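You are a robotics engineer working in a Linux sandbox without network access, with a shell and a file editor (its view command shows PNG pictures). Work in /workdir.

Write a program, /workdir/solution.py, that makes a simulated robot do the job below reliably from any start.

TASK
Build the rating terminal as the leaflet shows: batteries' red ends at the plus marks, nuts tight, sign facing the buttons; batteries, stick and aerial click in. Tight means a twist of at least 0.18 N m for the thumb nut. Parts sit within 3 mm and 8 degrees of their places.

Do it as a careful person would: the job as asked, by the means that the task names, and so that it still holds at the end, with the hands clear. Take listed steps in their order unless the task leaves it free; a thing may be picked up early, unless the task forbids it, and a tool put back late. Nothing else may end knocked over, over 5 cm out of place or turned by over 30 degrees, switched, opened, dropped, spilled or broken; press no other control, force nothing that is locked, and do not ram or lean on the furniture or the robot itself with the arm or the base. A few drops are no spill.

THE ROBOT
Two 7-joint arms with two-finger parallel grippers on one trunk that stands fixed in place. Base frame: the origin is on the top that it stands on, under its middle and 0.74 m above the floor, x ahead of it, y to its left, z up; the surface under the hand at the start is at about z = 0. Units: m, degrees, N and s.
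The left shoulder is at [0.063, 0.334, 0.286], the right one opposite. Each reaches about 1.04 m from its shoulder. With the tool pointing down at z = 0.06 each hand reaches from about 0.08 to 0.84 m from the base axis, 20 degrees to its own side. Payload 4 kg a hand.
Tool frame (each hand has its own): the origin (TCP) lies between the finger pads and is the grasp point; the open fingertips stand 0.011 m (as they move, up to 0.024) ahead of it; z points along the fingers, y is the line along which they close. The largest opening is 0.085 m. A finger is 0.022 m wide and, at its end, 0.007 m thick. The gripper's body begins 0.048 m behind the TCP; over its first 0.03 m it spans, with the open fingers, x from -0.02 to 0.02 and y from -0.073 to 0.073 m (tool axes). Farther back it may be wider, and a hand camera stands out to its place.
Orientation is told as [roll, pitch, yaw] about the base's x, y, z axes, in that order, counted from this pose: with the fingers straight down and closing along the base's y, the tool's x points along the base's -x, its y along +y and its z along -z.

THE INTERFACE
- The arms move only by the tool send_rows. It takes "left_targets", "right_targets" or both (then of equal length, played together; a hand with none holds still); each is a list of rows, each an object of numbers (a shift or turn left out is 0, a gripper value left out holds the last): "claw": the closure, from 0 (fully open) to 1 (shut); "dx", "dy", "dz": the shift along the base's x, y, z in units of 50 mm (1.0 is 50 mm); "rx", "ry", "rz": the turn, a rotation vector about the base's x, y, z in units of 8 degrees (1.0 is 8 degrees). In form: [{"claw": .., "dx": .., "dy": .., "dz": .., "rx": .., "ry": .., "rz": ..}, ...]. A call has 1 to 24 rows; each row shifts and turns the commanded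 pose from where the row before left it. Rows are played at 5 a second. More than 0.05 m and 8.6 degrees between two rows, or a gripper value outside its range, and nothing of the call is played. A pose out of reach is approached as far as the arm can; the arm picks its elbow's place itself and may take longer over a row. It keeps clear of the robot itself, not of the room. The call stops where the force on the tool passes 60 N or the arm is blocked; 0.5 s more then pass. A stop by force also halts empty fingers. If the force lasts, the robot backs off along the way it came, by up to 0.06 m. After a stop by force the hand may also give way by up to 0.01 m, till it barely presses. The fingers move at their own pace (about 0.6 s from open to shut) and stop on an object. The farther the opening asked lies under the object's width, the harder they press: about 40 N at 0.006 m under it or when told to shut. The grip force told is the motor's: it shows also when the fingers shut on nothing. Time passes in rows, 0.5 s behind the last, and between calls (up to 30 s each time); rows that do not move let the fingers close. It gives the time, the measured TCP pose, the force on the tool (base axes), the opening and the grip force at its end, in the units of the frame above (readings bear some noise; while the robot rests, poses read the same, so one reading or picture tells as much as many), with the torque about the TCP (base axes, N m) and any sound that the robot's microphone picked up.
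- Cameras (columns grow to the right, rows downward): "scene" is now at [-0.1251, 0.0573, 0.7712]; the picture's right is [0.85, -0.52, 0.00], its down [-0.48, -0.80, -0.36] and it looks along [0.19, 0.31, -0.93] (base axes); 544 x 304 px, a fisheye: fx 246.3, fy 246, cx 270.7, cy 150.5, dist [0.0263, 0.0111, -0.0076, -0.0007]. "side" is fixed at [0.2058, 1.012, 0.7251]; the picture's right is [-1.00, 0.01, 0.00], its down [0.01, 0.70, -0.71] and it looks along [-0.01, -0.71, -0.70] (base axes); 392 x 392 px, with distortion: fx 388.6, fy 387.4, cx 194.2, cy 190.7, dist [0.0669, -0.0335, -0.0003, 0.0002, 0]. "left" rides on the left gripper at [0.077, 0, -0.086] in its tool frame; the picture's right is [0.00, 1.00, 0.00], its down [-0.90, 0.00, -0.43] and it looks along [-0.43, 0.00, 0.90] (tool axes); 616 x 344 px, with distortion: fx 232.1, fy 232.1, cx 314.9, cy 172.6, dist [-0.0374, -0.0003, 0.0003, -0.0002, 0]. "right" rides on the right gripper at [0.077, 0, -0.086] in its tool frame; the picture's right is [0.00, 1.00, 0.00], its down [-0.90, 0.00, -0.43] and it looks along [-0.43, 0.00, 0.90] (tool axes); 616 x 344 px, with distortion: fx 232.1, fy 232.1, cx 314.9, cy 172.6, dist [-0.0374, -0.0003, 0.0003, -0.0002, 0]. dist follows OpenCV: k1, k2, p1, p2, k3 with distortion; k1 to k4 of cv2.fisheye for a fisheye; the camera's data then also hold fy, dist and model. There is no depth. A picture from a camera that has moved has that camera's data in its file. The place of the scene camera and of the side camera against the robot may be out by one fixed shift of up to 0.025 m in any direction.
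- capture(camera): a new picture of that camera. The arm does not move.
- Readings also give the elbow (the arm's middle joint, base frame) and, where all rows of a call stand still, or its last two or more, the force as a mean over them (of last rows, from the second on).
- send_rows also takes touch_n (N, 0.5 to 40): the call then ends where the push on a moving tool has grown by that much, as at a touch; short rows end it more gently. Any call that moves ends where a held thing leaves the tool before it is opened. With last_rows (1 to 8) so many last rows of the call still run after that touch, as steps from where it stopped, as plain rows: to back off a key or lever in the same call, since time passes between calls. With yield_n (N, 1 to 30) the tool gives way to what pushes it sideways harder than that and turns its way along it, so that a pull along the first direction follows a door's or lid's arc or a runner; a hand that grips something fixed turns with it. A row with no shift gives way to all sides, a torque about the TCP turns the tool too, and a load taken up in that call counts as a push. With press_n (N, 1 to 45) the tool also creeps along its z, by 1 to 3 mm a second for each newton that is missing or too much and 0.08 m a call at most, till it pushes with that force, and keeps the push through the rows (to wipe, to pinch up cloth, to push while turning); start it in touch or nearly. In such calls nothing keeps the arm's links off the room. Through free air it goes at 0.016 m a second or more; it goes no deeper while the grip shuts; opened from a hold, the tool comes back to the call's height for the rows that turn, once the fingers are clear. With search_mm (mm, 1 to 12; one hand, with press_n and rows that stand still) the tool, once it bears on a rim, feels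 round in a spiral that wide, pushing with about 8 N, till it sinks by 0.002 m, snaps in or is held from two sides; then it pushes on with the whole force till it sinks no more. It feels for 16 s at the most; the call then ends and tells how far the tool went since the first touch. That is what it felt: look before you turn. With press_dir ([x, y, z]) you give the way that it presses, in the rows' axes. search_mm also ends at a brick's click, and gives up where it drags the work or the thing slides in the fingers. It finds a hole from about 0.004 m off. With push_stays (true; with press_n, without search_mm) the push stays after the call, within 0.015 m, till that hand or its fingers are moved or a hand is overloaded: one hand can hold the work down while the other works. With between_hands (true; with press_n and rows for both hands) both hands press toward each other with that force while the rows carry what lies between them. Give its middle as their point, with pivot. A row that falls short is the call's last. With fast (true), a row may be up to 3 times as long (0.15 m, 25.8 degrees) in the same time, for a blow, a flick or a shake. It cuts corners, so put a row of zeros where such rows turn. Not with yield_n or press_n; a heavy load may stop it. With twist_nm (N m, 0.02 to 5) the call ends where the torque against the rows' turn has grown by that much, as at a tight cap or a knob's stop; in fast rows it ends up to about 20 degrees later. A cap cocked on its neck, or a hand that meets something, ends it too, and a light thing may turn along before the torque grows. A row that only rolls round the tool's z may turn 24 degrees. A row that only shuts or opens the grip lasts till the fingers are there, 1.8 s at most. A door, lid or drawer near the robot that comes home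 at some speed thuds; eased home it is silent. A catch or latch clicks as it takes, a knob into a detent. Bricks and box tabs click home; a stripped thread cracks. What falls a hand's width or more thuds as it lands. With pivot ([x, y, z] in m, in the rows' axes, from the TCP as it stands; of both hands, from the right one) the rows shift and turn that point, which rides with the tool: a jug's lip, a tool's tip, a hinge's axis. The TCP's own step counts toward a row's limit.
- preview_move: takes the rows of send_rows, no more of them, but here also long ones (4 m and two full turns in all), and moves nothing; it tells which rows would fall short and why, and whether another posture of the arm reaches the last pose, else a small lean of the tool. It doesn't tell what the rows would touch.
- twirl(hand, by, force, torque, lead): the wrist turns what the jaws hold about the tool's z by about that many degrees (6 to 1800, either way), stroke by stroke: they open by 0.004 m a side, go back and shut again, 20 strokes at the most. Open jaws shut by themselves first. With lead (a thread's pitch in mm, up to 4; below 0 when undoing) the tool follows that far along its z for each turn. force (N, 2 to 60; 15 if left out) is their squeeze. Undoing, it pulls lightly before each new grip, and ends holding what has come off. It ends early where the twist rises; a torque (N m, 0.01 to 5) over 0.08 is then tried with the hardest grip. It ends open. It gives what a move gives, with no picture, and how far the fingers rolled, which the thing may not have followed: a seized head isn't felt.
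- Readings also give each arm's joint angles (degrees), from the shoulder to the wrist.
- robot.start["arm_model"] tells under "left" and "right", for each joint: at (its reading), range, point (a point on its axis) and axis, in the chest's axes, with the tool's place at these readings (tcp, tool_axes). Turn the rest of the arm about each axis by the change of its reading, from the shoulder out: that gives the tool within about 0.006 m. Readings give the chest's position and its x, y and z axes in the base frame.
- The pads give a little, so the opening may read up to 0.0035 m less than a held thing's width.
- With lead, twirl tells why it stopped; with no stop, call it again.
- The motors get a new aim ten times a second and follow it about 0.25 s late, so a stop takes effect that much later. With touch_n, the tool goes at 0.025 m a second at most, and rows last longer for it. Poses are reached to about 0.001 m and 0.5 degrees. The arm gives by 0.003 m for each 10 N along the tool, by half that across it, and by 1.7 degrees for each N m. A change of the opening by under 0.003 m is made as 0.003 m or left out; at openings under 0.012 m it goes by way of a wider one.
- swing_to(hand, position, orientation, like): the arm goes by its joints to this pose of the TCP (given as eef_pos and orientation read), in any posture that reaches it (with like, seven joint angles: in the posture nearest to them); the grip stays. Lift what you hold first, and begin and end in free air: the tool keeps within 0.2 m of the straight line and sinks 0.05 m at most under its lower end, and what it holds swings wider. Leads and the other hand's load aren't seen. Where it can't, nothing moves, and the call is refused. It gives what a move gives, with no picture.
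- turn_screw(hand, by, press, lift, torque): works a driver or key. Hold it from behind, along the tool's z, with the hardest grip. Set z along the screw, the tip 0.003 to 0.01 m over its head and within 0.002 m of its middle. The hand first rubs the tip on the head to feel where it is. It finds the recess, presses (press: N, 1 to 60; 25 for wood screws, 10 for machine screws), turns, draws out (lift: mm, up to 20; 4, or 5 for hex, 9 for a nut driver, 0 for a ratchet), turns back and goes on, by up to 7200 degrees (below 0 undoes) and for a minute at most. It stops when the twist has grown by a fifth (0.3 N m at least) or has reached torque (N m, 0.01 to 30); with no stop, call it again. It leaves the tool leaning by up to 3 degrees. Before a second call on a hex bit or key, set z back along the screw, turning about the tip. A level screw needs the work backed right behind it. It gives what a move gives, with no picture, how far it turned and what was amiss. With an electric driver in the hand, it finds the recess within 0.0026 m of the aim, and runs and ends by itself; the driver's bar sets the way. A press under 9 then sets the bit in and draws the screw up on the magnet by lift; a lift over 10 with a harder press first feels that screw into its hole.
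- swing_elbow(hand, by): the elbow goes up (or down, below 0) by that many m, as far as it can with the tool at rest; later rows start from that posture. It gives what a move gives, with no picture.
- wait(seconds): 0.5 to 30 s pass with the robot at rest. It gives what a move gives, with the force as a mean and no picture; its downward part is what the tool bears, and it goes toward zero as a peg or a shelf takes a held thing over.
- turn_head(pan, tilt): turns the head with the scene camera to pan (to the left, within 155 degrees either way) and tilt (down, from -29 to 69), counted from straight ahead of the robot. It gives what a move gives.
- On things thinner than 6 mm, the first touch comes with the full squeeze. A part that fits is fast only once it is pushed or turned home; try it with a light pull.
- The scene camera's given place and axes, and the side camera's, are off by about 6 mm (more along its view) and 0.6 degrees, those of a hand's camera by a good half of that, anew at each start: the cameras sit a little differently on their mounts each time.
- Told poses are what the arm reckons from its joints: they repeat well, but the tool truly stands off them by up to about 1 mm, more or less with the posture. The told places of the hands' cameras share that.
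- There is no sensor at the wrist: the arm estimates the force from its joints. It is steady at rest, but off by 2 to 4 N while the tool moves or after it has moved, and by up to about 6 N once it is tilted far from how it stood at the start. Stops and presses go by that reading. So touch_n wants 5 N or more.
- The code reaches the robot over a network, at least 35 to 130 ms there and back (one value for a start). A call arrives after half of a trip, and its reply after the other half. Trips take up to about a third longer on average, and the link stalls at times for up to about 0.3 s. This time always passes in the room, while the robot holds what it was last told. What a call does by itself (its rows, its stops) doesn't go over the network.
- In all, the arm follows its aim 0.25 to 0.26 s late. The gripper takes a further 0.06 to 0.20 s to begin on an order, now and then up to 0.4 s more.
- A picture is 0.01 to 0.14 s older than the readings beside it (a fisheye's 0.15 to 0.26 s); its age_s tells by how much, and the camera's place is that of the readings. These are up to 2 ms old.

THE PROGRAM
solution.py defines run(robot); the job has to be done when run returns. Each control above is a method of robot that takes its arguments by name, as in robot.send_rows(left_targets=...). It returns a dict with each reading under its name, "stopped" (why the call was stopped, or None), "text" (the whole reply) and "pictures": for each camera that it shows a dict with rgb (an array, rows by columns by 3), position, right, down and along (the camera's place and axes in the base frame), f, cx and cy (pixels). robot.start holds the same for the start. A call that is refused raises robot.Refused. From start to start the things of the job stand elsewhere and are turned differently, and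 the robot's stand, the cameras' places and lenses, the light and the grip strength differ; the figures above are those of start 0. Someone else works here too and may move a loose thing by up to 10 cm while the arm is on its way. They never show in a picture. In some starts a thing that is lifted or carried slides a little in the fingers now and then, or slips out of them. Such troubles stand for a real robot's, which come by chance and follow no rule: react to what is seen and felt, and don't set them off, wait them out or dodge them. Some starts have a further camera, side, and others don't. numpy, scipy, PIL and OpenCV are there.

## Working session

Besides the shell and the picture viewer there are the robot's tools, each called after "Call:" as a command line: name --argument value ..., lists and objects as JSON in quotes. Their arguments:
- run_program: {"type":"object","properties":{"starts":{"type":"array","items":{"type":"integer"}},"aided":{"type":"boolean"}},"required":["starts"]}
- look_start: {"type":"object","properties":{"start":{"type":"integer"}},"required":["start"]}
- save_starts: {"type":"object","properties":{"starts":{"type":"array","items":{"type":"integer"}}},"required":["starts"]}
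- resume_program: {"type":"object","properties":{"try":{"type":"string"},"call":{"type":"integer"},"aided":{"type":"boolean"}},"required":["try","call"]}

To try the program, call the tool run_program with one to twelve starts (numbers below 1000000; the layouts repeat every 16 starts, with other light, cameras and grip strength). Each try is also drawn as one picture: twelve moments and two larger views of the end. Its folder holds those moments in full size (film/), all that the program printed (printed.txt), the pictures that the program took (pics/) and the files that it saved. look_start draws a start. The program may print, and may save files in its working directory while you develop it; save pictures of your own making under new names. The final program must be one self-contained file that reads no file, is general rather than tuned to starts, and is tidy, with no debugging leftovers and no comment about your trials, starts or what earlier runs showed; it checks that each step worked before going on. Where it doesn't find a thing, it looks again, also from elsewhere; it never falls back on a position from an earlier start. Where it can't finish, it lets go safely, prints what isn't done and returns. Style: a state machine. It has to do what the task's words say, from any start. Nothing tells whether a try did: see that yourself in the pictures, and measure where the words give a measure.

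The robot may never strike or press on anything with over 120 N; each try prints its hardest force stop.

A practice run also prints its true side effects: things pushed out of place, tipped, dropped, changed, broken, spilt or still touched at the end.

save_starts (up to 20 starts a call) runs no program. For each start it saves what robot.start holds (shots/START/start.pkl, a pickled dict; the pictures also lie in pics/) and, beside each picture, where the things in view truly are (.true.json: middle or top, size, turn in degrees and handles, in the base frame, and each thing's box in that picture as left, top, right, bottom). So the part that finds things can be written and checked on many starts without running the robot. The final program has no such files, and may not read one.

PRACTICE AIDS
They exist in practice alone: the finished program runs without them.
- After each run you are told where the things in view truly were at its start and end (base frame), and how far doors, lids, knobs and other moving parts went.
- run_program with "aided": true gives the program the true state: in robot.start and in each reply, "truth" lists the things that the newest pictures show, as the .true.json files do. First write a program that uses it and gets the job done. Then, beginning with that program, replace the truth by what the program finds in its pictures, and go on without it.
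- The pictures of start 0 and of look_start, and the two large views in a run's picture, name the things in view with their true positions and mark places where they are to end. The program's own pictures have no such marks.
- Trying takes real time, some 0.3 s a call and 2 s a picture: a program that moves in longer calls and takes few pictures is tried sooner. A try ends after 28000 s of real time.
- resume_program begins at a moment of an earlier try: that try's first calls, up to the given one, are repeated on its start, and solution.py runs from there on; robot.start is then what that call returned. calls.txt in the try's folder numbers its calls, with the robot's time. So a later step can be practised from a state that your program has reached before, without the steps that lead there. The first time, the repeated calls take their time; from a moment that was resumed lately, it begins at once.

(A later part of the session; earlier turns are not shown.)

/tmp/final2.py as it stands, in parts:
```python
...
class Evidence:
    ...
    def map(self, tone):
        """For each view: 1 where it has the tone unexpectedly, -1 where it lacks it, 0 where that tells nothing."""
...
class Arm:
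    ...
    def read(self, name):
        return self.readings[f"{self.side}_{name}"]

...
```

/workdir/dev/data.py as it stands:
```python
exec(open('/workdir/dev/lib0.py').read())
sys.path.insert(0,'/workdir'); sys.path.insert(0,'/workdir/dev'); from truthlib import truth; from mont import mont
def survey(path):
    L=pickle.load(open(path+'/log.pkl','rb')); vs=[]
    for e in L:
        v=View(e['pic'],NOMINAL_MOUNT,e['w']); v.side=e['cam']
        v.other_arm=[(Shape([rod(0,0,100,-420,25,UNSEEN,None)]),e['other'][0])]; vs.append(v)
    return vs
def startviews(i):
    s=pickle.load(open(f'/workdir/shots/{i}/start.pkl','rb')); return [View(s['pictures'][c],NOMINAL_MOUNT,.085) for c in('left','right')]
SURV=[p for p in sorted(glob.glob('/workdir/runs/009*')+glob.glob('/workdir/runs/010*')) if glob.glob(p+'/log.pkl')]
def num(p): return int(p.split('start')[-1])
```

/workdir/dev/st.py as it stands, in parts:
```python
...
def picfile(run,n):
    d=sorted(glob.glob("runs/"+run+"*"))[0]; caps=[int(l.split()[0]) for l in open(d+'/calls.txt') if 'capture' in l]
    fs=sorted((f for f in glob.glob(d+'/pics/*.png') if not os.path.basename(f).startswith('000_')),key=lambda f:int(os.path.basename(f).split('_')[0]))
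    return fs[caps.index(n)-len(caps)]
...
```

```bash
cd /workdir; cat src/35_parts.py
```

```text
# --------------------------------------------------------------------------- the parts and how to hold them

HOVER = 0.055
ROUND = [turn(EZ, degrees) for degrees in range(0, 360, 15)]
PITCHES = (0, -15, 15, -30, 30, -45, 45)

Hold = collections.namedtuple("Hold", "tool width cost frail", defaults=[False])  # a frail hold is no good for pushing
Grasp = collections.namedtuple("Grasp", "tool spin opening cost")
Move = collections.namedtuple("Move", "arm hold pick place goal cost")


@dataclasses.dataclass
class Kind:
    """What is known of a sort of part."""

    finder: object
    holds: list
    spins: list  # the turns that leave it as it was
    rests: list  # the attitudes in which it may be put down on the way
    depth: float  # how far it goes down from the rim of its seat
    entered: float = 3.5 * MM  # it has found its way in when it stands less than this above its seat
    clicks: bool = False
    screws: bool = False
    perches: tuple = ()  # the heights above its seat at which it may come to rest and is hard to make out
    in_hand: bool = False  # its only hold is the one that it was measured to be in


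def holds(point, width, depths, azimuths=(0,), side=0, pitches=PITCHES, cost=0.0):
    """Tool poses in a part's frame that grip it at point, coming from above or turned by `side` about the closing axis.

    The fingers' foremost corner passes the point by one of the depths, and sideways by 3 at least; sizes are in mm.
    """
    found = []
    for azimuth, pitch, (rank, depth) in itertools.product(azimuths, pitches, enumerate(depths)):
        lean = np.sign(pitch)
        corner = pointing(np.multiply(point, MM), azimuth, side) @ shift(-lean * max(3, 11 - 0.3 * abs(pitch)) * MM, 0, depth * MM)
        tool = corner @ turn(EY, pitch) @ shift(lean * 11 * MM, 0, -fingertip(width * MM))
        found.append(Hold(tool, width * MM, cost + 0.8 * rank + (pitch / 45) ** 2))
    return found


def crosswise(heights, width, depths, azimuths=(0,), pitches=(0, -45, 45)):
    """The holds that suit a part while it lies: square to its length at one of the heights, or aslant to stand it up."""
    return [hold._replace(frail=True) for (rank, z), side in itertools.product(enumerate(heights), SIDES)
            for hold in holds((0, 0, z), width, depths, azimuths, 90 * side, pitches, 2 + rank)]


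def endwise(shape, depths, cost, spins=ROUND[:1], pitches=(0,)):
    """The holds that close on the two ends of a part, with the fingers in the middle or to one side."""
    return [hold._replace(tool=frame(None, shape.middle) @ spin @ turn(EX, 90) @ hold.tool)
            for spin, aside in itertools.product(spins, (0, -1, 1))
            for hold in holds((7 * aside, 0, 0), (shape.hi - shape.lo)[2] / MM, depths, (0, 180), 0, pitches, cost + abs(aside))]


def all_ways(attitude):
    return [spin @ attitude for spin in ROUND[::2]]


def button_kind(paint):
    finder = Small(button_shape(paint), [(EX, 0, 1, 7), (EX, 0, 0.97), (EX, 14, 0.92), (EX, 27, 0.95), (EX, 101, 0.92), (EX, 180, 0.92)])
    grips = holds((0, 0, 19), 28, (7, 3)) + holds((0, 0, 8.5), 34.4, (6,), side=180, cost=1)
    return Kind(finder, grips, ROUND, ROUND[:1] + all_ways(turn(EX, 101)), 7 * MM, perches=(0,))


LAID, ON_EDGE = (all_ways(turn(axis, 90)) + all_ways(turn(axis, -90)) for axis in (EX, EY))
STICK_HOME, AERIAL_HOME, SIGN_HOME = shift(-0.09, 0.075, 0.004), shift(0.09, 0.075, 0.012), shift(0, 0.085, 0.012)
TRAY_FINDER = Flat(TRAY, "grey", [0], slack((6, 6, 0.3), (0.1, 0.1, 3)),
                   contents=[(STICK, STICK_HOME), (AERIAL, AERIAL_HOME), (SIGN, SIGN_HOME)])
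CASE_FINDER = Flat(CASE, "grey", [0], slack((6, 6, 0.3), (0.1, 0.1, 3)))
BOARD_KIND = Kind(Flat(BOARD, "green", [0.014, 0], slack((6, 6, 2), (2, 1, 3)), BUTTON_PITCH * MM),
                  [hold for azimuth in range(0, 180, 30) for hold in holds((0, 0, 8), 17.8, [3.5], [azimuth], cost=abs(azimuth - 90) / 45)],
                  ROUND[::12], ROUND[:12:2], 9.6 * MM)
PLATE_KIND = Kind(Flat(PLATE, "white", [0.014, PLATE_SEAT * MM, 0], slack((6, 6, 2), (3, 3, 3))),
                  holds((0, BLOCK_Y, 13), 18, [6.5], (0, 180)), ROUND[:1], ROUND[::2], 18 * MM)
BATTERY_KIND = Kind(Small(BATTERY, [(EX, 90, 1), (EX, 73, 0.95), (EX, 107, 0.95), (EX, 0, 0.94), (EX, 180, 0.94)], 2.2),
                    holds((0, 0, 0), 14, (5.5, 3.5), side=90) + holds((0, 0, 0), 14, (5.5, 3.5), side=-90)
                    + endwise(BATTERY, [5.5], 4, pitches=(0, -30, 30)) + endwise(BATTERY, [0], 6),
                    ROUND, LAID[:12], 7 * MM, 4.8 * MM, clicks=True, perches=(0, 3 * MM, 6 * MM))
NUT_KIND = Kind(Small(NUT, [(EX, 0, 1), (EX, 20, 0.94), (EX, 90, 0.95), (EX, 180, 0.92)]),
                holds((0, 0, 0), 25.6, (5, 2)) + crosswise([2.4], 25.6, [7]) + endwise(NUT, [5], 2)
                + holds((0, 0, 2.4), 25.6, [2.5], side=180, cost=1),
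                ROUND, ROUND[:1] + LAID[:12], 10 * MM, 8.1 * MM, screws=True, perches=(0, 3 * MM, 6 * MM))
STICK_KIND = Kind(Marked(STICK, [(EX, 0, 1, 8), (EX, 0, 0.95), (EX, 90, 0.94), (EY, 90, 0.94), (EX, 180, 0.9)], stick_plug),
                  holds((0, 0, 32), 8.6, (12, 7), (0, 180)) + holds((0, 0, 32), 17.4, (12, 3), (90, 270), cost=0.5)
                  + crosswise([29, 14, 38], 8.6, [6], (0, 180)) + crosswise([29, 14, 38], 17.4, [3], (90, 270))
                  + endwise(STICK, [3], 4, ROUND[::6]), ROUND[:1], ROUND[::2] + LAID + ON_EDGE, 7.2 * MM, 5.9 * MM,
                  clicks=True, perches=(0, 4 * MM))
AERIAL_KIND = Kind(Small(AERIAL, [(EX, 0, 1), (EX, 91, 0.95), (EX, 75, 0.9), (EX, 105, 0.9)]),
                   holds((0, 0, 21), 12.6, (9, 4.5)) + crosswise([22, 6, 38], 12.6, [5]) + endwise(AERIAL, [4], 5),
                   ROUND, ROUND[:1] + LAID[:12], 7 * MM, 4.5 * MM, clicks=True, perches=(0, 4 * MM))
SIGN_KIND = Kind(Marked(SIGN, [(EX, 0, 1, 15), (EX, 0, 0.92), (EY, 90, 0.92), (EX, 90, 0.94), (EX, 70, 0.9), (EX, 20, 0.9)], sign_print),
                 holds((0, 0, 63), 4, [12], (0, 180)) + crosswise([38, 58, 18], 70, (8, 1.6), (90, 270))
                 + endwise(SIGN, (8, 1.6), 3, ROUND[::12], (0, 45))
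                 + crosswise([38], 70, [1.6], (90, 270), (-25, 25)) + endwise(SIGN, [1.6], 3, ROUND[::12], (-25, 25))
                 + [hold for side, z in itertools.product(SIDES, (55, 20))
                    for hold in holds((side * 20, 0, z), 4, [12], (0, 180), -90 * side, (-45, 0, 45), 2)],
                 ROUND[:1], LAID + ON_EDGE, 14 * MM, 8 * MM)


class Thing:
    """Something on the table. A part also has its seat in the case's frame, and a guide to find the seat by."""

    def __init__(self, name, finder, kind=None, guide=None, seat=None, home=None):
        self.name, self.finder, self.shape = name, finder, finder.shape
        self.kind, self.guide, self.seat, self.home = kind, guide, seat, home
        self.pose = self.last_seen = None
        self.fitted, self.inspected, self.tries, self.searches = False, False, 0, 0

    @property
    def centre(self):
        return carry(self.pose, self.shape.middle)

    @property
    def whim(self):
        """How much chance may add to the cost of its grasps, so that one that has failed is not taken again and again."""
        return min(0.7 * self.tries, 7)

    def lose(self):
        """Marks it as something that has to be looked for, around where it was."""
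        self.last_seen, self.pose, self.fitted = self.centre, None, False


def part(name, kind, guide, x, y, z, attitude=np.eye(4), home=None):
    return Thing(name, kind.finder, kind, guide, shift(x * MM, y * MM, z * MM) @ attitude, home)


def parts_list(case):
    """The parts in the leaflet's order."""
    board = part("switch board", BOARD_KIND, case, 0, BUTTON_Y, RAILS)
    plate = part("face plate", PLATE_KIND, case, 0, 0, PLATE_SEAT)
    top = PLATE_SEAT + PLATE_TOP
    return ([part("battery", BATTERY_KIND, case, x, BAY_Y, 19, turn(EY, 90)) for x in BAYS] + [board]
            + [part(f"{colour} button", button_kind(PAINTS[colour]), board, (k - 2) * BUTTON_PITCH, BUTTON_Y, RAILS + 5)
               for k, colour in enumerate(BUTTON_COLOURS)] + [plate]
            + [part("thumb nut", NUT_KIND, plate, side * STUD_X, STUD_Y, top + 7) for side in SIDES]
            + [part("memory stick", STICK_KIND, plate, -SOCKET_X, BLOCK_Y, top + 5.2, home=STICK_HOME),
               part("aerial", AERIAL_KIND, plate, SOCKET_X, BLOCK_Y, top + 4, home=AERIAL_HOME),
               part("sign", SIGN_KIND, plate, 0, BLOCK_Y, top + 2, home=SIGN_HOME)])


def lies_flat(shape, pose):
    """Whether a part lies so flat that the fingertips have to reach below it or skim its support."""
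    return np.ptp(carry(pose, shape.corners)[:, 2]) < 8 * MM


def unhandiness(arm, points):
    """For each point: how far it lies outside the region in which an arm's upright hand is well at ease."""
    own, other, parked = (lengths((points - spot)[..., :2]) for spot in (arm.shoulder, arm.other.shoulder, arm.other.parking[:3, 3]))
    return np.maximum(np.max([0.31 - own, own - 0.65, 0.22 - other, 0.28 - parked], 0), 0)


def backed(tool, height):
    """The tool's pose drawn up by height, along the faces of its pads."""
    return moved(tool, height * unit(EZ - tool[2, 1] * tool[:3, 1]))


class Grasps:
    """The best grasp of a part at one pose, for each arm and hold. At its seat the hand should stand more upright."""

    def __init__(self, kind, pose, arms, bodies, whim, at_seat=False):
        self.kind, self.pose, self.bodies = kind, pose, bodies
        self.tools = pose @ np.array(kind.spins)[None] @ np.array([hold.tool for hold in kind.holds])[:, None]
        tools = self.tools.reshape(-1, 4, 4)
        lifted = tools + (shift(0, 0, HOVER) - np.eye(4))
        tilt, lean = np.degrees(np.arccos(np.clip(-tools[:, 2, 2], -1, 1))), np.degrees(np.arcsin(np.abs(tools[:, 2, 1]).clip(0, 1)))
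        steepest = 7 if at_seat and kind.screws else 58.5
        awkward = np.where((tilt < steepest) & (lean < 16), (2.5 if at_seat else 1) * (tilt / 30) ** 2 + (lean / 8) ** 2, np.inf)
        awkward += np.repeat([15 * (hold.frail and at_seat and kind.clicks) for hold in kind.holds], len(kind.spins))
        self.least, self.settled = {}, {}
        for arm in arms:
            turned, balks = (arm.postures(tools)[2] / 180) ** 2, arm.balks(tools)
            costs = awkward + 2 * arm.strain(tools) + arm.strain(lifted) + arm.crowded(tools) + 0.5 * turned
            costs += whim * np.random.random(len(tools)) + np.where(at_seat | kind.in_hand | (balks < 3), 3 * balks, np.inf)
            self.least[arm] = costs.reshape(self.tools.shape[:2])

    def crowding(self, tool, width, opening):
        """What it costs that the hand comes near other things on its way down."""
        wide, shut = hand_balls(round(opening, 4)), hand_balls(round(width + 0.6 * MM, 4))
        itself = [(self.kind.finder.shape, self.pose)]
        if not self.kind.in_hand and clearance([backed(tool, h) for h in (0, 0.01, 0.025)], wide, itself, MM) < 0:
            return np.inf
        nearest = min(clearance([tool], balls, self.bodies, MM) for balls in (wide, shut))
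        if nearest < -3 * MM:
            return np.inf
        room = clearance([backed(tool, h) for h in (0.004, 0.014, 0.03, HOVER)], wide, self.bodies, 5 * MM)
        return np.inf if room < -3 * MM else (4 + 3 * (0.5 - nearest / MM)) * (nearest < 0.5 * MM) + ((5 - room / MM) / 2.5) ** 2

    def best(self, arm, index):
        if (arm, index) not in self.settled:
            width, costs = self.kind.holds[index].width, self.least[arm][index]
            best = Grasp(None, None, None, np.inf)
            for k, (margin, extra) in itertools.product(np.argsort(costs), ((12 * MM, 0), (6 * MM, 0.7))):
                if costs[k] + extra < best.cost:
                    tool, opening = self.tools[index, k], min(width + margin, FULL_OPENING)
                    cost = costs[k] + extra + self.crowding(tool, width, opening)
                    if cost < best.cost:
                        best = Grasp(tool, self.kind.spins[k], opening, cost)
            self.settled[arm, index] = best
        return self.settled[arm, index]


def best_move(source, target, limit=np.inf):
    """The cheapest way to take a part in one grip from the source (None: it is in the hand) to the target, or None."""
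    ends = [target] + [source] * (source is not None)
    options = [(hold.cost + sum(end.least[arm][index].min() for end in ends), arm, index, hold)
               for arm in target.least for index, hold in enumerate(target.kind.holds)]
    move = None
    for bound, arm, index, hold in sorted(options, key=lambda option: option[0]):
        if bound >= limit:
            break
        grasps = [end.best(arm, index) for end in ends]
        cost = hold.cost + sum(grasp.cost for grasp in grasps)
        if cost < limit:
            move, limit = Move(arm, hold, grasps[-1], grasps[0], target.pose, cost), cost
    return move


def drags(start, bodies, suits):
    """Poses that suit the case and that it can be dragged to without nearing the bodies, the nearest first."""
    def gaps(pose):
        return np.array([shape.gap(carry(inverse(T) @ pose, FOOTPRINT)).min() for shape, T in bodies])

    allowed, steps = np.minimum(0.015, gaps(start) - MM), np.arange(-12, 13) * 0.011
    for x, y, yaw in sorted(itertools.product(steps, steps, (0, -13, 13, -26, 26, -45, 45, -70, 70)),
                            key=lambda drag: (np.hypot(*drag[:2]) / 0.05) ** 3 + abs(drag[2] / 30) ** 3):
        goal = moved(start @ turn(EZ, yaw), (x, y, 0))
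        if suits(goal) and all((gaps(pose) > allowed).all() for pose in between(start, goal, 0.01, 4)[::-1]):
            yield goal


def ways_out(shape, pose, arms, bodies, whim):
    """Ways to draw a part into the open, the best first: an arm, the pose of its shut fingers on the part's top, and a step."""
    def merit(step):
        room = sum(clearance([shift(*step * share)], halo, bodies, 5 * MM) for share in (0.5, 1))
        return room - 0.1 * min(unhandiness(arm, top + step) for arm in arms) + whim * np.random.random() * MM

    skin = shape.balls(6 * MM)
    skin[:, :3] = carry(pose, skin[:, :3])
    bottom, top = skin[:, 2].min(), np.r_[carry(pose, shape.middle)[:2], skin[:, 2].max()]
    halo = skin * (1, 1, 0, 0) + (0, 0, bottom + 0.025, 0.02)
    bearings = bearing_of(pose[:3, 2]) + np.arange(0, 360, 15)
    steps = sorted((far * compass(bearing) for far in (0.04, 0.07) for bearing in bearings), key=merit, reverse=True)
    for give, step in itertools.product((0.6 * MM, 2 * MM), steps):
        course = np.array([shift(*step * share) for share in np.linspace(0, 1, 8)])
        if clearance(course[1:], skin[skin[:, 2] > bottom + 3 * MM], bodies, 0) > -give:
            for pitches, lead, arm in itertools.product(([0], (-25, 25)), (0, 3, 6), arms):
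                tools = np.array([hold.tool for hold in holds(top / MM + lead * unit(step), 0, [0], bearings, 0, pitches)])
                costs = 3 * arm.strain(tools) + arm.strain(course[-1] @ shift(0, 0, HOVER) @ tools) + arm.crowded(tools)
                for k in np.argsort(costs)[:np.sum(costs < 3)]:
                    if clearance(course @ tools[k], hand_balls(0), bodies, MM) > 0:
                        yield arm, tools[k], step


def resting_places(shape, rests, arms, bodies, table, near):
    """For each of a part's rests: poses on the bare table with room around them, near a point and between the arms."""
    plan = GRID[::3, ::3]
    for_one, for_both = np.sort([unhandiness(arm, plan) for arm in arms], axis=0)
    eye = np.array([0.3, 0.1, 30.0])
    bare = (cast(bodies, eye, unit(plan.reshape(-1, 3) - eye))[2] < 0).reshape(plan.shape[:2]) & table[::3, ::3]
    room = cv2.distanceTransform(np.pad(bare & (plan[..., 0] > 0.05), 1).astype(np.uint8), cv2.DIST_L2, 5)[1:-1, 1:-1] * 3 * CELL
    for attitude in rests:
        outline = carry(attitude, shape.corners - shape.middle)
        footprint = np.zeros((31, 31), np.uint8)
        cv2.fillConvexPoly(footprint, cv2.convexHull(np.round(outline[:, 1::-1] / (3 * CELL) + 15).astype(np.int32)), 1)
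        margin = cv2.erode(room, footprint)
        fitness = np.where(margin > 0.02, 3 * np.minimum(margin, 0.07), -np.inf)
        for wish, unhandy in ((near, for_one), ((0.33, 0.0), for_one), ((0.3, 0.3), for_one), ((0.33, 0.1), 2 * for_both)):
            merit = fitness - 4 * unhandy - lengths(plan[..., :2] - wish[:2])
            if merit.max() > -np.inf:
                spot = plan[np.unravel_index(merit.argmax(), merit.shape)]
                yield moved(attitude, spot - carry(attitude, shape.middle) - outline[:, 2].min() * EZ)
```

```bash
cd /workdir; cat dev/mk.sh; cat dev/st.py; cat dev/lg.sh; cat dev/re126.py; ls runs/057_start150 runs/057_start150/pics | head -30; cat runs/057_start150/printed.txt
```

```text
#!/bin/bash
# usage: mk.sh [RESUME path] [STOP expr] [VERBOSE]
cd /workdir; cat src/[0-4]*.py dev/harness.py > solution.py
R=${1:+$(realpath $1)}
echo "RESUME='$R'; VERBOSE=${3:-0}; STOP=lambda job,state: ${2:-False}; DROP=lambda job: ${DROP:-False}; ONLY=${ONLY:-()}" >> solution.py
[ -n "$EXTRA" ] && cat $EXTRA >> solution.py
python -m py_compile solution.py && rm -rf __pycache__
# load a saved state offline:  job=load('runs/012_start0', 74)
import glob,sys,os
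_cwd=os.getcwd(); os.makedirs('/tmp/st',exist_ok=True); os.chdir('/tmp/st'); __name__='dev'
for f in sorted(glob.glob('/workdir/src/*.py'))+['/workdir/dev/harness.py']: exec(compile(open(f).read(),f,'exec'))
os.chdir('/workdir'); sys.path.insert(0,'dev'); from mont import mont
import json
fit=_fit
def load(run,n,name=''):
    job=_load(sorted(glob.glob(f'{sorted(glob.glob("runs/"+run+"*"))[0]}/states/{n:04d}_{name}*'))[-1],None)[0]
    for a,b in zip(job.things[2:],parts_list(job.case)): a.kind,a.finder,a.shape,a.home=b.kind,b.finder,b.shape,b.home; a.seat[:3,3]=b.seat[:3,3]
    return job
def picfile(run,n):
    d=sorted(glob.glob("runs/"+run+"*"))[0]; caps=[int(l.split()[0]) for l in open(d+'/calls.txt') if 'capture' in l]
    fs=sorted((f for f in glob.glob(d+'/pics/*.png') if not os.path.basename(f).startswith('000_')),key=lambda f:int(os.path.basename(f).split('_')[0]))
    return fs[caps.index(n)-len(caps)]
def pic(run,n,job,w=None):
    f=picfile(run,n); p=json.load(open(f[:-3]+'json')); p['rgb']=cv2.imread(f)[:,:,::-1].copy()
    a=job.left if 'left' in f else job.right; v=View(p,a.mount,a.width if w is None else w,a.offset); return v
def overlay(v,items,others=(),s=3,size=None,centre=None):
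    im=cv2.resize(np.clip(v.rgb,0,255).astype(np.uint8)[:,:,::-1],None,fx=s,fy=s,interpolation=cv2.INTER_CUBIC).copy()
    for (sh,T),col in zip(items,[(255,0,255),(0,255,0),(255,255,0),(0,255,255)]*9):
        e=Edges(v,sh,T,[b for b in list(others)+list(items) if b[1] is not T]+v.hiding)
        for p in v.project(carry(T,e.points)): cv2.circle(im,tuple(np.round((p*s+(s-1)/2)*8).astype(int)),7,col,-1,cv2.LINE_AA,3)
    if size:
        c=v.project(carry(items[0][1],items[0][0].middle) if centre is None else centre)*s; im=cv2.getRectSubPix(im,(size*s,size*s),(float(round(c[0])),float(round(c[1]))))
    return im
def mload(i,pat='*choose*',k=0): return _load(sorted(glob.glob(f'/tmp/mock{i}/states/{pat}'))[k],None)[0]
def top(job,extra=(),s=700):
    im=np.full((int(.8*s),int(1.3*s),3),255,np.uint8); P=lambda p:np.round(np.c_[(0.85-p[:,1])*s,(0.7-p[:,0])*s]).astype(np.int32)
    for (sh,T),col in [(b,(0,0,0)) for b in job.bodies()+job.rest]+[(b,(0,0,255)) for b in extra]:
        if sh is WALL: continue
        for so in (sh.solids if sh is TRUNK else [None]):
            cv2.polylines(im,[cv2.convexHull(P(carry(T,so.corners() if so else sh.corners)))],True,col,1,cv2.LINE_AA)
        if sh is CASE:
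            for p in P(carry(T,[(-.113,.036,0),(.113,.036,0)])): cv2.circle(im,tuple(map(int,p)),4,col,-1)
    return im
def calviews(run,side):
    d=sorted(glob.glob("runs/"+run+"*"))[0]; S=sorted(glob.glob(d+'/states/*')); a=int(os.path.basename([s for s in S if 'calibrate' in s][-1])[:4]); b=int(os.path.basename([s for s in S if 'find_parts' in s][-1])[:4])
    job=load(run,a,'calibrate'); caps=[int(l.split()[0]) for l in open(d+'/calls.txt') if 'capture' in l and a<int(l.split()[0])<=b and side in picfile(run,int(l.split()[0]))]
    return job,[pic(run,n,job,w) for n,w in zip(caps,(.085,.03,.06,.015))]
def state(run,name,k=0): return load(run,int(os.path.basename(sorted(glob.glob(f'{sorted(glob.glob("runs/"+run+"*"))[0]}/states/*{name}*'))[k])[:4]),name)
exec(open('/workdir/dev/data.py').read().split('def truth')[0].split('\n',99)[0]) if 0 else None
def true_things(i):
    out=[]
    for f in sorted(glob.glob(f'/workdir/shots/{i%16}/pics/*true.json')):
        j=json.load(open(f))
        for t in (j if isinstance(j,list) else j['things']):
            if not any(u['name']==t['name'] and u['centre']==t['centre'] for u in out): out.append(t)
    return out
def true_tray(i):
    t=[t for t in true_things(i) if 'sign' in t['name']][0]; return level(*t['centre'][:2],0,t['yaw'])@shift(0,-.085,0)
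#!/bin/bash
# compact log of a run: lg.sh 019 [start]
cat /workdir/runs/$1_start${2:-*}/log.txt | sed 's/the \(left\|right\) tool went since the first touch//; s/stopped in row [0-9]* (\(left\|right\) hand)//; s/, or is held from two sides.*//; s/  */ /g; s/hardest press of base, trunk or arm so far:/HP/; s/stops so far:/st/; s/swing_to hand.*like/swing/; s/; the commanded pose is now the measured one//' | tr -d "{}'" | cut -c1-${W:-200}
exec(open('/workdir/dev/st.py').read())
refit=_refit
RUN='048_start126'
job=load('047_start101',int(os.path.basename(sorted(glob.glob('runs/047_start101/states/*survey*'))[0])[:4]),'survey')
def P(n,w):
    v=pic(RUN,n,job,w); v.side='left' if 'left' in picfile(RUN,n) else 'right'; v.in_the_way=[]; return v
job.views=[P(n,.085) for n in (10,15,18,23,31,34,39,45)]
job.right_end=-.39; job.see_table(); job.find_large(job.tray,job.case,job.board,job.plate)
print(job.case.pose)
for arm,ns in ((job.left,(51,55,61,65)),(job.right,(75,79,86,90))):
    views=[P(n,w) for n,w in zip(ns,(.085,.03,.06,.015))]
    arm.mount,pose,q=calibrate(views,CASE,job.case.pose,job.furniture); print(views[0].side,q)
    if arm is job.left: job.set_case(pose)
    arm.offset=arm.offset+job.case.pose[:3,3]-pose[:3,3]
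    for view in job.views+views:
        if view.side==arm.side: view.mount,view.offset=arm.mount,arm.offset
job.read_marks(views); job.find_parts()
for t in job.parts[:8]: job.accept(t)
job.robot=types.SimpleNamespace(n=0); os.chdir('/tmp/st'); _save(job,job.choose)
runs/057_start150:
calls.txt
film
film.png
pics
printed.txt
solution.py

runs/057_start150/pics:
000_left.json
000_left.png
000_right.json
000_right.png
000_scene.json
000_scene.png
000_side.json
000_side.png
013_right.json
013_right.png
018_right.json
018_right.png
022_right.json
022_right.png
025_right.json
025_right.png
036_left.json
036_left.png
039_left.json
039_left.png
042_left.json
Not done: thumb nut, memory stick, aerial, sign (the fingers met something on the way to the thumb nut).
```

```bash
cd /workdir; awk '$2>=930 && $2<=1130' runs/057_start150/calls.txt | cut -c1-150 | head -120; head -3 runs/057_start150/calls.txt | cut -c1-200
```

```text
598 953.5 s twirl
599 954.7 s send_rows
600 955.4 s send_rows
601 956.2 s send_rows
602 957.1 s send_rows
603 958.1 s send_rows
604 958.8 s send_rows
605 959.6 s send_rows
606 960.7 s send_rows
607 961.7 s send_rows
608 962.4 s send_rows
609 963.2 s send_rows
610 964.1 s send_rows
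611 966.3 s send_rows
612 974.6 s swing_to
613 975.6 s send_rows
614 975.7 s preview_move
615 979.4 s send_rows
616 979.4 s capture
617 981.5 s swing_to
618 982.7 s swing_to
619 982.8 s preview_move
620 983.9 s send_rows
621 984.0 s capture
622 987.6 s send_rows
623 987.7 s preview_move
624 988.4 s send_rows
625 989.2 s send_rows
626 991.1 s send_rows
627 992.3 s send_rows
628 992.4 s capture
629 993.7 s send_rows
630 994.5 s send_rows
631 994.5 s capture
632 994.8 s preview_move
633 996.0 s send_rows
634 997.5 s wait
635 998.5 s send_rows
636 999.9 s send_rows
637 999.9 s preview_move
638 1001.9 s send_rows
639 1001.9 s capture
640 1002.0 s preview_move
641 1005.0 s send_rows
642 1005.0 s capture
643 1005.8 s preview_move
644 1011.3 s send_rows
645 1011.4 s capture
646 1011.5 s preview_move
647 1014.4 s send_rows
648 1014.5 s capture
649 1016.1 s send_rows
650 1017.5 s send_rows
651 1017.5 s preview_move
652 1021.9 s send_rows
653 1021.9 s capture
654 1022.0 s preview_move
655 1024.7 s send_rows
656 1024.8 s capture
657 1024.9 s preview_move
658 1026.4 s send_rows
659 1026.4 s capture
660 1026.5 s preview_move
661 1028.8 s send_rows
662 1028.8 s capture
663 1030.4 s swing_to
664 1032.3 s swing_to
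665 1032.3 s preview_move
666 1033.9 s send_rows
667 1035.3 s send_rows
668 1035.3 s preview_move
669 1037.1 s send_rows
670 1037.2 s capture
671 1037.3 s preview_move
672 1039.9 s send_rows
673 1039.9 s capture
674 1041.6 s swing_to
675 1042.9 s swing_to
676 1043.0 s preview_move
677 1045.1 s send_rows
678 1045.1 s capture
679 1045.2 s preview_move
680 1046.9 s send_rows
681 1047.0 s capture
682 1058.1 s send_rows
683 1059.5 s swing_to
684 1061.0 s swing_to
685 1062.7 s swing_to
686 1062.7 s preview_move
687 1066.2 s send_rows
688 1066.3 s capture
689 1066.4 s preview_move
690 1067.9 s send_rows
691 1068.0 s capture
692 1068.0 s preview_move
693 1069.2 s send_rows
694 1069.2 s capture
695 1095.8 s send_rows
696 1095.9 s preview_move
697 1096.8 s send_rows
698 1097.6 s send_rows
699 1099.5 s send_rows
700 1100.5 s send_rows
701 1101.9 s send_rows
702 1103.3 s send_rows
703 1103.4 s preview_move
704 1105.5 s send_rows
705 1105.5 s capture
706 1105.6 s preview_move
707 1108.6 s send_rows
708 1108.6 s capture
709 1113.2 s send_rows
710 1113.5 s preview_move
711 1117.1 s send_rows
712 1117.1 s capture
713 1117.2 s preview_move
714 1118.8 s send_rows
715 1118.8 s capture
716 1118.9 s preview_move
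717 1120.0 s send_rows
1 2.0 s send_rows
2 2.9 s send_rows
3 5.3 s swing_to
```

```bash
cd /workdir; cat src/30_arm.py
```

```text
# --------------------------------------------------------------------------- the arms

UPPER_ARM, FOREARM, WRIST = 0.4208, 0.3143, 0.3095


class Setback(Exception):
    """A move or a step did not turn out as planned."""


class NoWay(Setback):
    """An arm cannot get to where it should go."""


class NoGrasp(Setback):
    """No grasp fits around a part where it lies."""


class Astray(Setback):
    """The case is not where it was."""


class Stuck(Setback):
    """A part stands in its seat but does not go home."""


def pointing(position, yaw, pitch=0):
    """A tool pose that points down, turned by yaw and pitched about its closing axis."""
    return level(*position, yaw) @ frame(TOOL_DOWN) @ turn(EY, pitch)


def heading(T):
    """A tool's orientation as its yaw (degrees) and the rotation vector that tips it from upright."""
    attitude = Rotation.from_matrix(T[:3, :3] @ TOOL_DOWN)
    yaw = np.degrees(2 * np.arctan2(*attitude.as_quat()[2:]))
    return yaw, (Rotation.from_euler("z", -yaw, degrees=True) * attitude).as_rotvec()


def between(A, B, step=0.04, degrees=8.0):
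    """Poses on the straight way from A (left out) to B."""
    far, turned = apart(A, B)
    count = max(1, int(np.ceil(max(far / step, turned / degrees) - 1e-6)))
    spin = to_twist(inverse(A) @ B)[3:]
    return [moved(A @ from_twist(np.r_[0, 0, 0, spin * t]), (B[:3, 3] - A[:3, 3]) * t) for t in np.arange(1, count + 1) / count]


def row(A, B):
    step = (B[:3, 3] - A[:3, 3]) / 0.05
    spin = Rotation.from_matrix(B[:3, :3] @ A[:3, :3].T).as_rotvec(degrees=True) / 8
    return dict(zip(("dx", "dy", "dz", "rx", "ry", "rz"), np.r_[step, spin].tolist()))


def arch(start, goal, height, bulge, spin, timing):
    """A way that rises to height, crosses over with a bulge away from the robot and sinks to the goal.

    It turns by spin degrees; timing is the share of the crossing at which it does so, or None for all along.
    """
    (yaw, tipped), (_, tipped_at_goal) = heading(start), heading(goal)
    a, b = (np.r_[T[:2, 3], max(T[2, 3], height)] for T in (start, goal))
    keys = np.array([(0, 0), (1, 1)] if timing is None else [(0, 0), (timing, 0), (timing, 1), (1, 1)], float)
    sway = np.degrees(length(tipped_at_goal - tipped))
    poses = [start]
    for first, last in zip(keys, keys[1:]):
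        crossed, turned = last - first
        count = int(np.ceil(max(crossed * (length(b - a) + 2 * bulge) / 0.036, np.hypot(turned * spin, crossed * sway) / 7.6)))
        for t, u in np.linspace(first, last, count + 1):
            attitude = turn(EZ, yaw + u * spin) @ from_twist(np.r_[0, 0, 0, tipped + t * (tipped_at_goal - tipped)])
            poses.append(moved(attitude @ frame(TOOL_DOWN), a + t * (b - a) + np.sin(np.pi * t) * bulge * EX))
    way = [start]
    for pose in poses[1:] + [goal]:
        if np.abs(pose - way[-1]).max() > 1e-5:
            way += between(way[-1], pose, 0.045, 8.3)
    return way


class Linkage:
    """An arm's chain of joints. It foresees the postures that a way leads to: the arm follows with the least motion."""

    def __init__(self, model, chest):
        self.points = np.vstack([model["point"], model["tcp"]]) + chest
        self.axes, self.at, self.attitude = unit(model["axis"]), np.array(model["at"]), np.array(model["tool_axes"]).T
        self.ends = np.minimum(np.abs(model["range"]).max(1), (180, 180, 120, 180, 120, 180, 180))

    def chain(self, postures):
        """For rows of joint angles: the places of the joints and the TCP, the tool's attitude, and the Jacobian."""
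        own = Rotation.from_rotvec(((postures - self.at).T[..., None] * self.axes[:, None]).reshape(-1, 3), degrees=True)
        turns = np.array(list(itertools.accumulate(own.as_matrix().reshape(7, -1, 3, 3), np.matmul)))
        links = np.einsum("knij,kj->nki", turns, np.diff(self.points, axis=0))
        points = self.points[0] + np.pad(links.cumsum(1), ((0, 0), (1, 0), (0, 0)))
        hinges = np.einsum("knij,kj->nki", turns, self.axes)
        jacobian = np.concatenate([np.cross(hinges, points[:, -1:] - points[:, :-1]), hinges], 2).swapaxes(1, 2)
        return points, turns[-1] @ self.attitude, jacobian

    def toward(self, postures, pose):
        points, attitudes, J = self.chain(postures)
        miss = np.c_[pose[:3, 3] - points[:, -1], Rotation.from_matrix(pose[:3, :3] @ attitudes.swapaxes(1, 2)).as_rotvec()]
        motion = J.swapaxes(1, 2) @ np.linalg.solve(J @ J.swapaxes(1, 2) + 1e-5 * np.eye(6), miss[..., None])
        return postures + np.degrees(motion[..., 0])

    def swivels(self, posture, pose, count):
        """Postures that keep the tool at its pose, in order: count small steps to either side of the given one."""
        found = collections.deque([np.array(posture)])
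        for side, add in ((-1, found.appendleft), (1, found.append)):
            posture = found[-1]
            free = side * np.linalg.svd(self.chain(posture[None])[2][0])[2][-1]
            for _ in range(count):
                onward = np.linalg.svd(self.chain(posture[None])[2][0])[2][-1]
                free = onward * np.sign(onward @ free)
                posture = self.toward(posture[None] + 6 * free, pose)[0]
                add(posture)
        return np.array(found)

    def unease(self, postures, bodies):
        """For each posture: how near it is to the joints' ends or its elbow to a body (1 is too near), and how askew it is."""
        elbows = self.chain(postures)[0][:, 3]
        gaps = np.min([shape.gap(carry(inverse(T), elbows)) for shape, T in bodies], 0)
        spare = np.delete(self.ends - np.abs(postures), 3, 1).min(1)
        return np.maximum(np.maximum((0.13 - gaps) / 0.065, (30 - spare) / 28), 0), np.abs(postures[:, 2]) / 55


class Arm:
    """One arm with its gripper and hand camera. Poses are corrected by what that camera has shown."""

    def __init__(self, robot, readings, side):
        self.robot, self.readings, self.side = robot, readings, side
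        self.sign = 1 if side == "left" else -1
        self.shoulder = np.array([0.06, 0.33 * self.sign, 0.2858])
        self.linkage = Linkage(readings["arm_model"][side], readings["chest position"])
        self.mount, self.offset, self.bias = NOMINAL_MOUNT, np.zeros(3), np.zeros(3)
        self.aim = self.parking = self.pose
        self.other, self.clicked, self.barred = None, False, []

    def read(self, name):
        return self.readings[f"{self.side}_{name}"]

    @property
    def pose(self):
        attitude = Rotation.from_euler("xyz", self.read("orientation"), degrees=True).as_matrix()
        return frame(attitude @ TOOL_DOWN, self.read("eef_pos") + self.bias)

    @property
    def width(self):
        return float(np.clip(self.read("grip_width"), 0, FULL_OPENING + 0.0003))

    @property
    def force(self):
        return np.array(self.read("wrist_force"))

    @property
    def bodies(self):
        """Rough stand-ins for the hand and the elbow, as seen by the other arm."""
        hand = Shape([rod(0, 0, 100, -420, 25, UNSEEN, None)])
        return [(hand, self.pose), (Shape([rod(0, 0, 70, -70, 70, UNSEEN, None)]), frame(None, self.read("elbow")))]

    def postures(self, poses):
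        """For each pose: how far the wrist is from the shoulder, how it is bent, how the hand is rolled and the forearm twisted."""
        poses = np.asarray(poses)
        fingers = poses[:, :3, 2]
        wrist = poses[:, :3, 3] - WRIST * fingers - self.shoulder
        span = lengths(wrist)
        sag = np.arccos(np.clip((span ** 2 + FOREARM ** 2 - UPPER_ARM ** 2) / (2 * span * FOREARM), -1, 1))
        slope = (np.arcsin(wrist[:, 2] / span) - sag)[:, None]
        forearm = np.cos(slope) * unit(wrist * (1, 1, 0)) + np.sin(slope) * EZ
        hinge = np.cross(forearm, fingers)
        bend = np.arctan2(lengths(hinge), (forearm * fingers).sum(1))
        roll = np.arctan2((hinge * poses[:, :3, 0]).sum(1), -(hinge * poses[:, :3, 1]).sum(1))
        twist = np.arccos(np.clip((unit(hinge) * unit(np.cross(EZ, wrist))).sum(1), -1, 1))
        return span, np.degrees(bend), np.degrees(roll), np.degrees(twist)

    def strain(self, poses):
        """For each pose: 0 if it is reached with ease, more near the arm's limits, infinite beyond them."""
        span, bend, roll, twist = self.postures(poses)
        nearness = np.stack([(0.275 - span) / 0.03, (span - 0.69) / 0.032, (bend - 100) / 12, (20 - bend) / 17,
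                             (np.abs(roll) - 135) / 38, (twist - 45) / 45])
        return np.where(nearness.max(0) > 1, np.inf, (np.maximum(nearness, 0) ** 2).sum(0))

    def crowded(self, poses):
        """For each pose: what it costs that it is near the other hand's parking place."""
        gaps = np.min([lengths((poses[:, :3, 3] - back * poses[:, :3, 2] - self.other.parking[:3, 3])[:, :2]) for back in (0, WRIST)], 0)
        return np.where(gaps < 0.21, np.inf, (np.maximum(0.3 - gaps, 0) / 0.05) ** 2)

    def balks(self, poses):
        """For each pose: how often there was no way to one like it."""
        return sum((lengths((poses - T)[:, :3, 3]) < 0.09) & (np.abs(poses - T)[:, :3, :3].max((1, 2)) < 0.4) for T in self.barred)

    def take(self, reply):
        self.readings.update({name: value for name, value in reply.items() if name != "pictures"})
        heard = " ".join(line for line in reply["text"].splitlines() if line.startswith("heard"))
        for sound in re.findall("snap|click|pop", heard):  # a part pops as it comes out again
            self.clicked = sound != "pop"
        return reply["stopped"]

    def rows(self, poses):
        return [row(A, B) for A, B in zip([self.aim] + poses, poses)]

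    def play(self, poses, **options):
        """Runs through the poses; gives the reason if the robot stopped short of the last."""
        for first in range(0, len(poses), 24):
            part = poses[first:first + 24]
            stopped = self.take(self.robot.send_rows(**{f"{self.side}_targets": self.rows(part)}, **options))
            self.aim = self.pose if stopped or "press_n" in options else part[-1]
            if stopped:
                return stopped
        return None

    def follow(self, way):
        """Goes a way through free air, and makes up for a shortfall at its end."""
        for _ in range(3):
            stopped = self.play(way)
            far, turned = apart(self.pose, way[-1])
            if not stopped and far < 2.5 * MM and turned < 1.5:
                return
            self.aim = self.pose
            if stopped or far > 0.04 or length(self.force) > 12:
                break
            way = between(self.aim, way[-1])
        if not stopped or "blocked" in stopped:
            self.barred.append(way[-1])
        raise Setback(stopped) if stopped else NoWay(f"the {self.side} arm fell short")

    def line(self, goal, step=0.03):
        self.follow(between(self.aim, goal, step))

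    def feel(self, goal, step, newtons):
        """Goes slowly toward the goal; tells whether the hand met something."""
        return bool(self.play(between(self.aim, goal, step), touch_n=newtons))

    def skim(self, width):
        """Feels for the table, and takes the height at which the closing fingertips will touch it at that opening."""
        self.feel(moved(self.aim, -0.012 * EZ), MM, 6)
        self.line(moved(self.aim, (fingertip(self.width) - fingertip(width)) * self.aim[2, 2] * EZ))

    def press(self, newtons, rows=5, **options):
        self.play([self.aim] * rows, press_n=newtons, press_dir=[0, 0, -1], **options)

    def press_to_click(self):
        """Presses ever harder until something clicks, and eases off."""
        for newtons in (25, 36, 45):
            if not self.clicked:
                self.press(newtons)
        for _ in range(4):
            if not self.clicked and self.force[2] < 51:
                self.play([moved(self.aim, -MM * EZ)])
        self.aim = self.pose
        self.ease()

    def ease(self):
        """Takes the push off what the hand bears on."""
        for _ in range(6):
            if self.force[2] < 6:
                break
            self.play([moved(self.aim, (self.force[2] - 2) / 3 * MM * EZ)])
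            self.aim = self.pose

    def held_fast(self):
        """Lifts what is between the fingers a little, and tells whether it resists; if so, the hand goes back down."""
        start = self.aim
        for _ in range(5):
            self.play([moved(self.aim, 3 * MM * EZ)])
            if self.force[2] < -7:
                self.play(between(self.aim, start, 3 * MM))
                return True
        return False

    def grip(self, width):
        claw = float(np.clip(1 - width / FULL_OPENING, 0, 1))
        self.take(self.robot.send_rows(**{f"{self.side}_targets": [{"claw": claw}]}))

    def twirl(self, degrees, pitch, torque):
        """Screws what is between the fingers; gives how far they rolled, and the reason if they stopped short."""
        reply = self.robot.twirl(hand=self.side, by=float(degrees), force=25, torque=torque, lead=float(np.copysign(pitch, degrees)))
        stopped = self.take(reply)
        self.aim = self.pose
        return reply["fingers rolled"], stopped

    def wrench(self, degrees):
        """Turns what is between the fingers a little; gives the twist that it bore, by what letting go takes off."""
        opening, twists = self.width, []
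        if self.read("joint angles")[-1] > 130:
            self.line(self.aim @ turn(EZ, -40))
        self.grip(0)
        self.play([self.aim @ turn(EZ, degrees)])
        for width in (0, opening):
            twists.append(self.read("torque")[2])
            self.grip(width)
        return np.mean(twists) - self.read("torque")[2]

    def swing(self, goal, posture):
        orientation = Rotation.from_matrix(goal[:3, :3] @ TOOL_DOWN).as_euler("xyz", degrees=True)
        self.take(self.robot.swing_to(hand=self.side, position=(goal[:3, 3] - self.bias).tolist(),
                                      orientation=orientation.tolist(), like=np.array(posture, float).tolist()))
        self.aim = self.pose

    def untangle(self, goal):
        """Rises and goes to the goal by the joints, which brings them back from their ends."""
        self.play(between(self.aim, moved(self.aim, max(0, 0.28 - self.aim[2, 3]) * EZ), 0.03))
        self.swing(goal, (0, 10, 0, 100, 0, 70, 0))

    def look(self):
        reply = self.robot.capture(camera=self.side)
        self.take(reply)
        view = View(reply["pictures"][self.side], self.mount, self.width, self.offset)
        self.bias = self.bias + view.tool[:3, 3] - self.pose[:3, 3]
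        self.aim = moved(self.aim, 0.6 * (view.tool[:3, 3] - self.aim[:3, 3]))
        return view

    def can_follow(self, way):
        """Asks the robot whether it can go this way without meeting itself."""
        stride = int(np.ceil(len(way) / 24))
        rows = self.rows(way[::-1][::stride][::-1])
        return "every row is in reach" in self.robot.preview_move(**{f"{self.side}_targets": rows})["text"]

    def ways(self, start, goal, balls, bodies):
        """Ways from start to goal that the arm reaches and that keep clear of the bodies: the roomy and low ones first."""
        at_ends = clearance([start, goal], balls, bodies, 0.02) - 0.002
        rooms = [0.015, 0.002] + [at_ends] * (at_ends < 0.002)
        spin = wrap(heading(goal)[0] - heading(start)[0])
        for room, height, bulge, timing in itertools.product(rooms, (0, 0.11, 0.15, 0.2, 0.27, 0.36), (0, 0.07, 0.15), (None, 0.5, 0, 1)):
            if 0 < height < min(start[2, 3], goal[2, 3]):
                continue
            for degrees in (spin, spin - np.copysign(360, spin)):
                way, least = arch(start, goal, height, bulge, degrees, timing), min(room, at_ends)
                out_of_reach = np.isinf(self.strain(way))
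                strays = out_of_reach[np.argmin(out_of_reach):].any()
                if strays or np.abs(np.diff(self.postures(way)[2])).max(initial=0) > 60 or clearance(way, balls, bodies, least) < least:
                    continue
                crossing = [pose for A, B in zip(way, way[1:]) for pose in between(A, B, 0.02, 5)
                            if all(length((pose - end)[:2, 3]) > 0.02 or apart(pose, end)[1] > 12 for end in (start, goal))]
                if not crossing or clearance(crossing, balls, bodies, room) >= room:
                    yield way[1:] or way

    def set_elbow(self, way, bodies, now=24):
        """Swivels the elbow to where it will fare best along the way; tells whether it will do there."""
        pose, furniture = self.aim, [bodies[index] for index in unseen(bodies)]
        starts = self.linkage.swivels(self.read("joint angles"), pose, now)
        courses = np.array(list(itertools.accumulate(way, self.linkage.toward, initial=starts)))
        near, askew = (values.reshape(courses.shape[:2]) for values in self.linkage.unease(courses.reshape(-1, 7), furniture))
        on_the_swivel = np.r_[np.maximum.accumulate(near[0, now::-1])[:0:-1], np.maximum.accumulate(near[0, now:])]
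        effort = np.abs(np.arange(len(starts)) - now)
        costs = 3 * near.max(0) ** 2 + (3 * near ** 2 + askew ** 2).mean(0) + askew[-1] ** 2 + 0.3 * (effort > 0) + 0.02 * effort
        costs[np.maximum(on_the_swivel, near.max(0)) > max(1, near[0, now] + 0.02)] = np.inf
        best = costs.argmin()
        if np.isinf(costs[best]):
            return False
        for index in np.linspace(now, best, 1 + (effort[best] + 3) // 4)[1:]:
            self.swing(pose, starts[round(index)])
        return np.isfinite(costs[lengths(starts - self.read("joint angles")).argmin()])

    def travel(self, goal, bodies, load=np.zeros((0, 4)), onward=()):
        """Goes to the goal through free air, provided that it could go on from there through `onward`."""
        balls = np.concatenate([hand_balls(round(self.width, 3)), load])
        for way in itertools.islice(self.ways(self.aim, goal, balls, bodies), 0, 13, 4):
            if self.set_elbow(way + list(onward), bodies) and self.can_follow(way + list(onward)):
                self.follow(way)
                return
        self.barred.append(goal)
        raise NoWay(f"the {self.side} arm has no way there")
```

```bash
cd /workdir; cat > /tmp/v.py <<'E'
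exec(open('/workdir/dev/st.py').read())
import sys
run=sys.argv[1]; ims=[]
for n in map(int,sys.argv[2:]):
    im=cv2.imread(picfile(run,n)); cv2.putText(im,str(n),(5,20),0,.7,(0,0,255),2); ims.append(im)
while len(ims)%3: ims.append(ims[0]*0)
cv2.imwrite('/tmp/t.png',np.vstack([np.hstack(ims[i:i+3]) for i in range(0,len(ims),3)]))
E
python /tmp/v.py 057_start150 616 621 628 631 639 642 645 648 694
```

```text
(no output)
```

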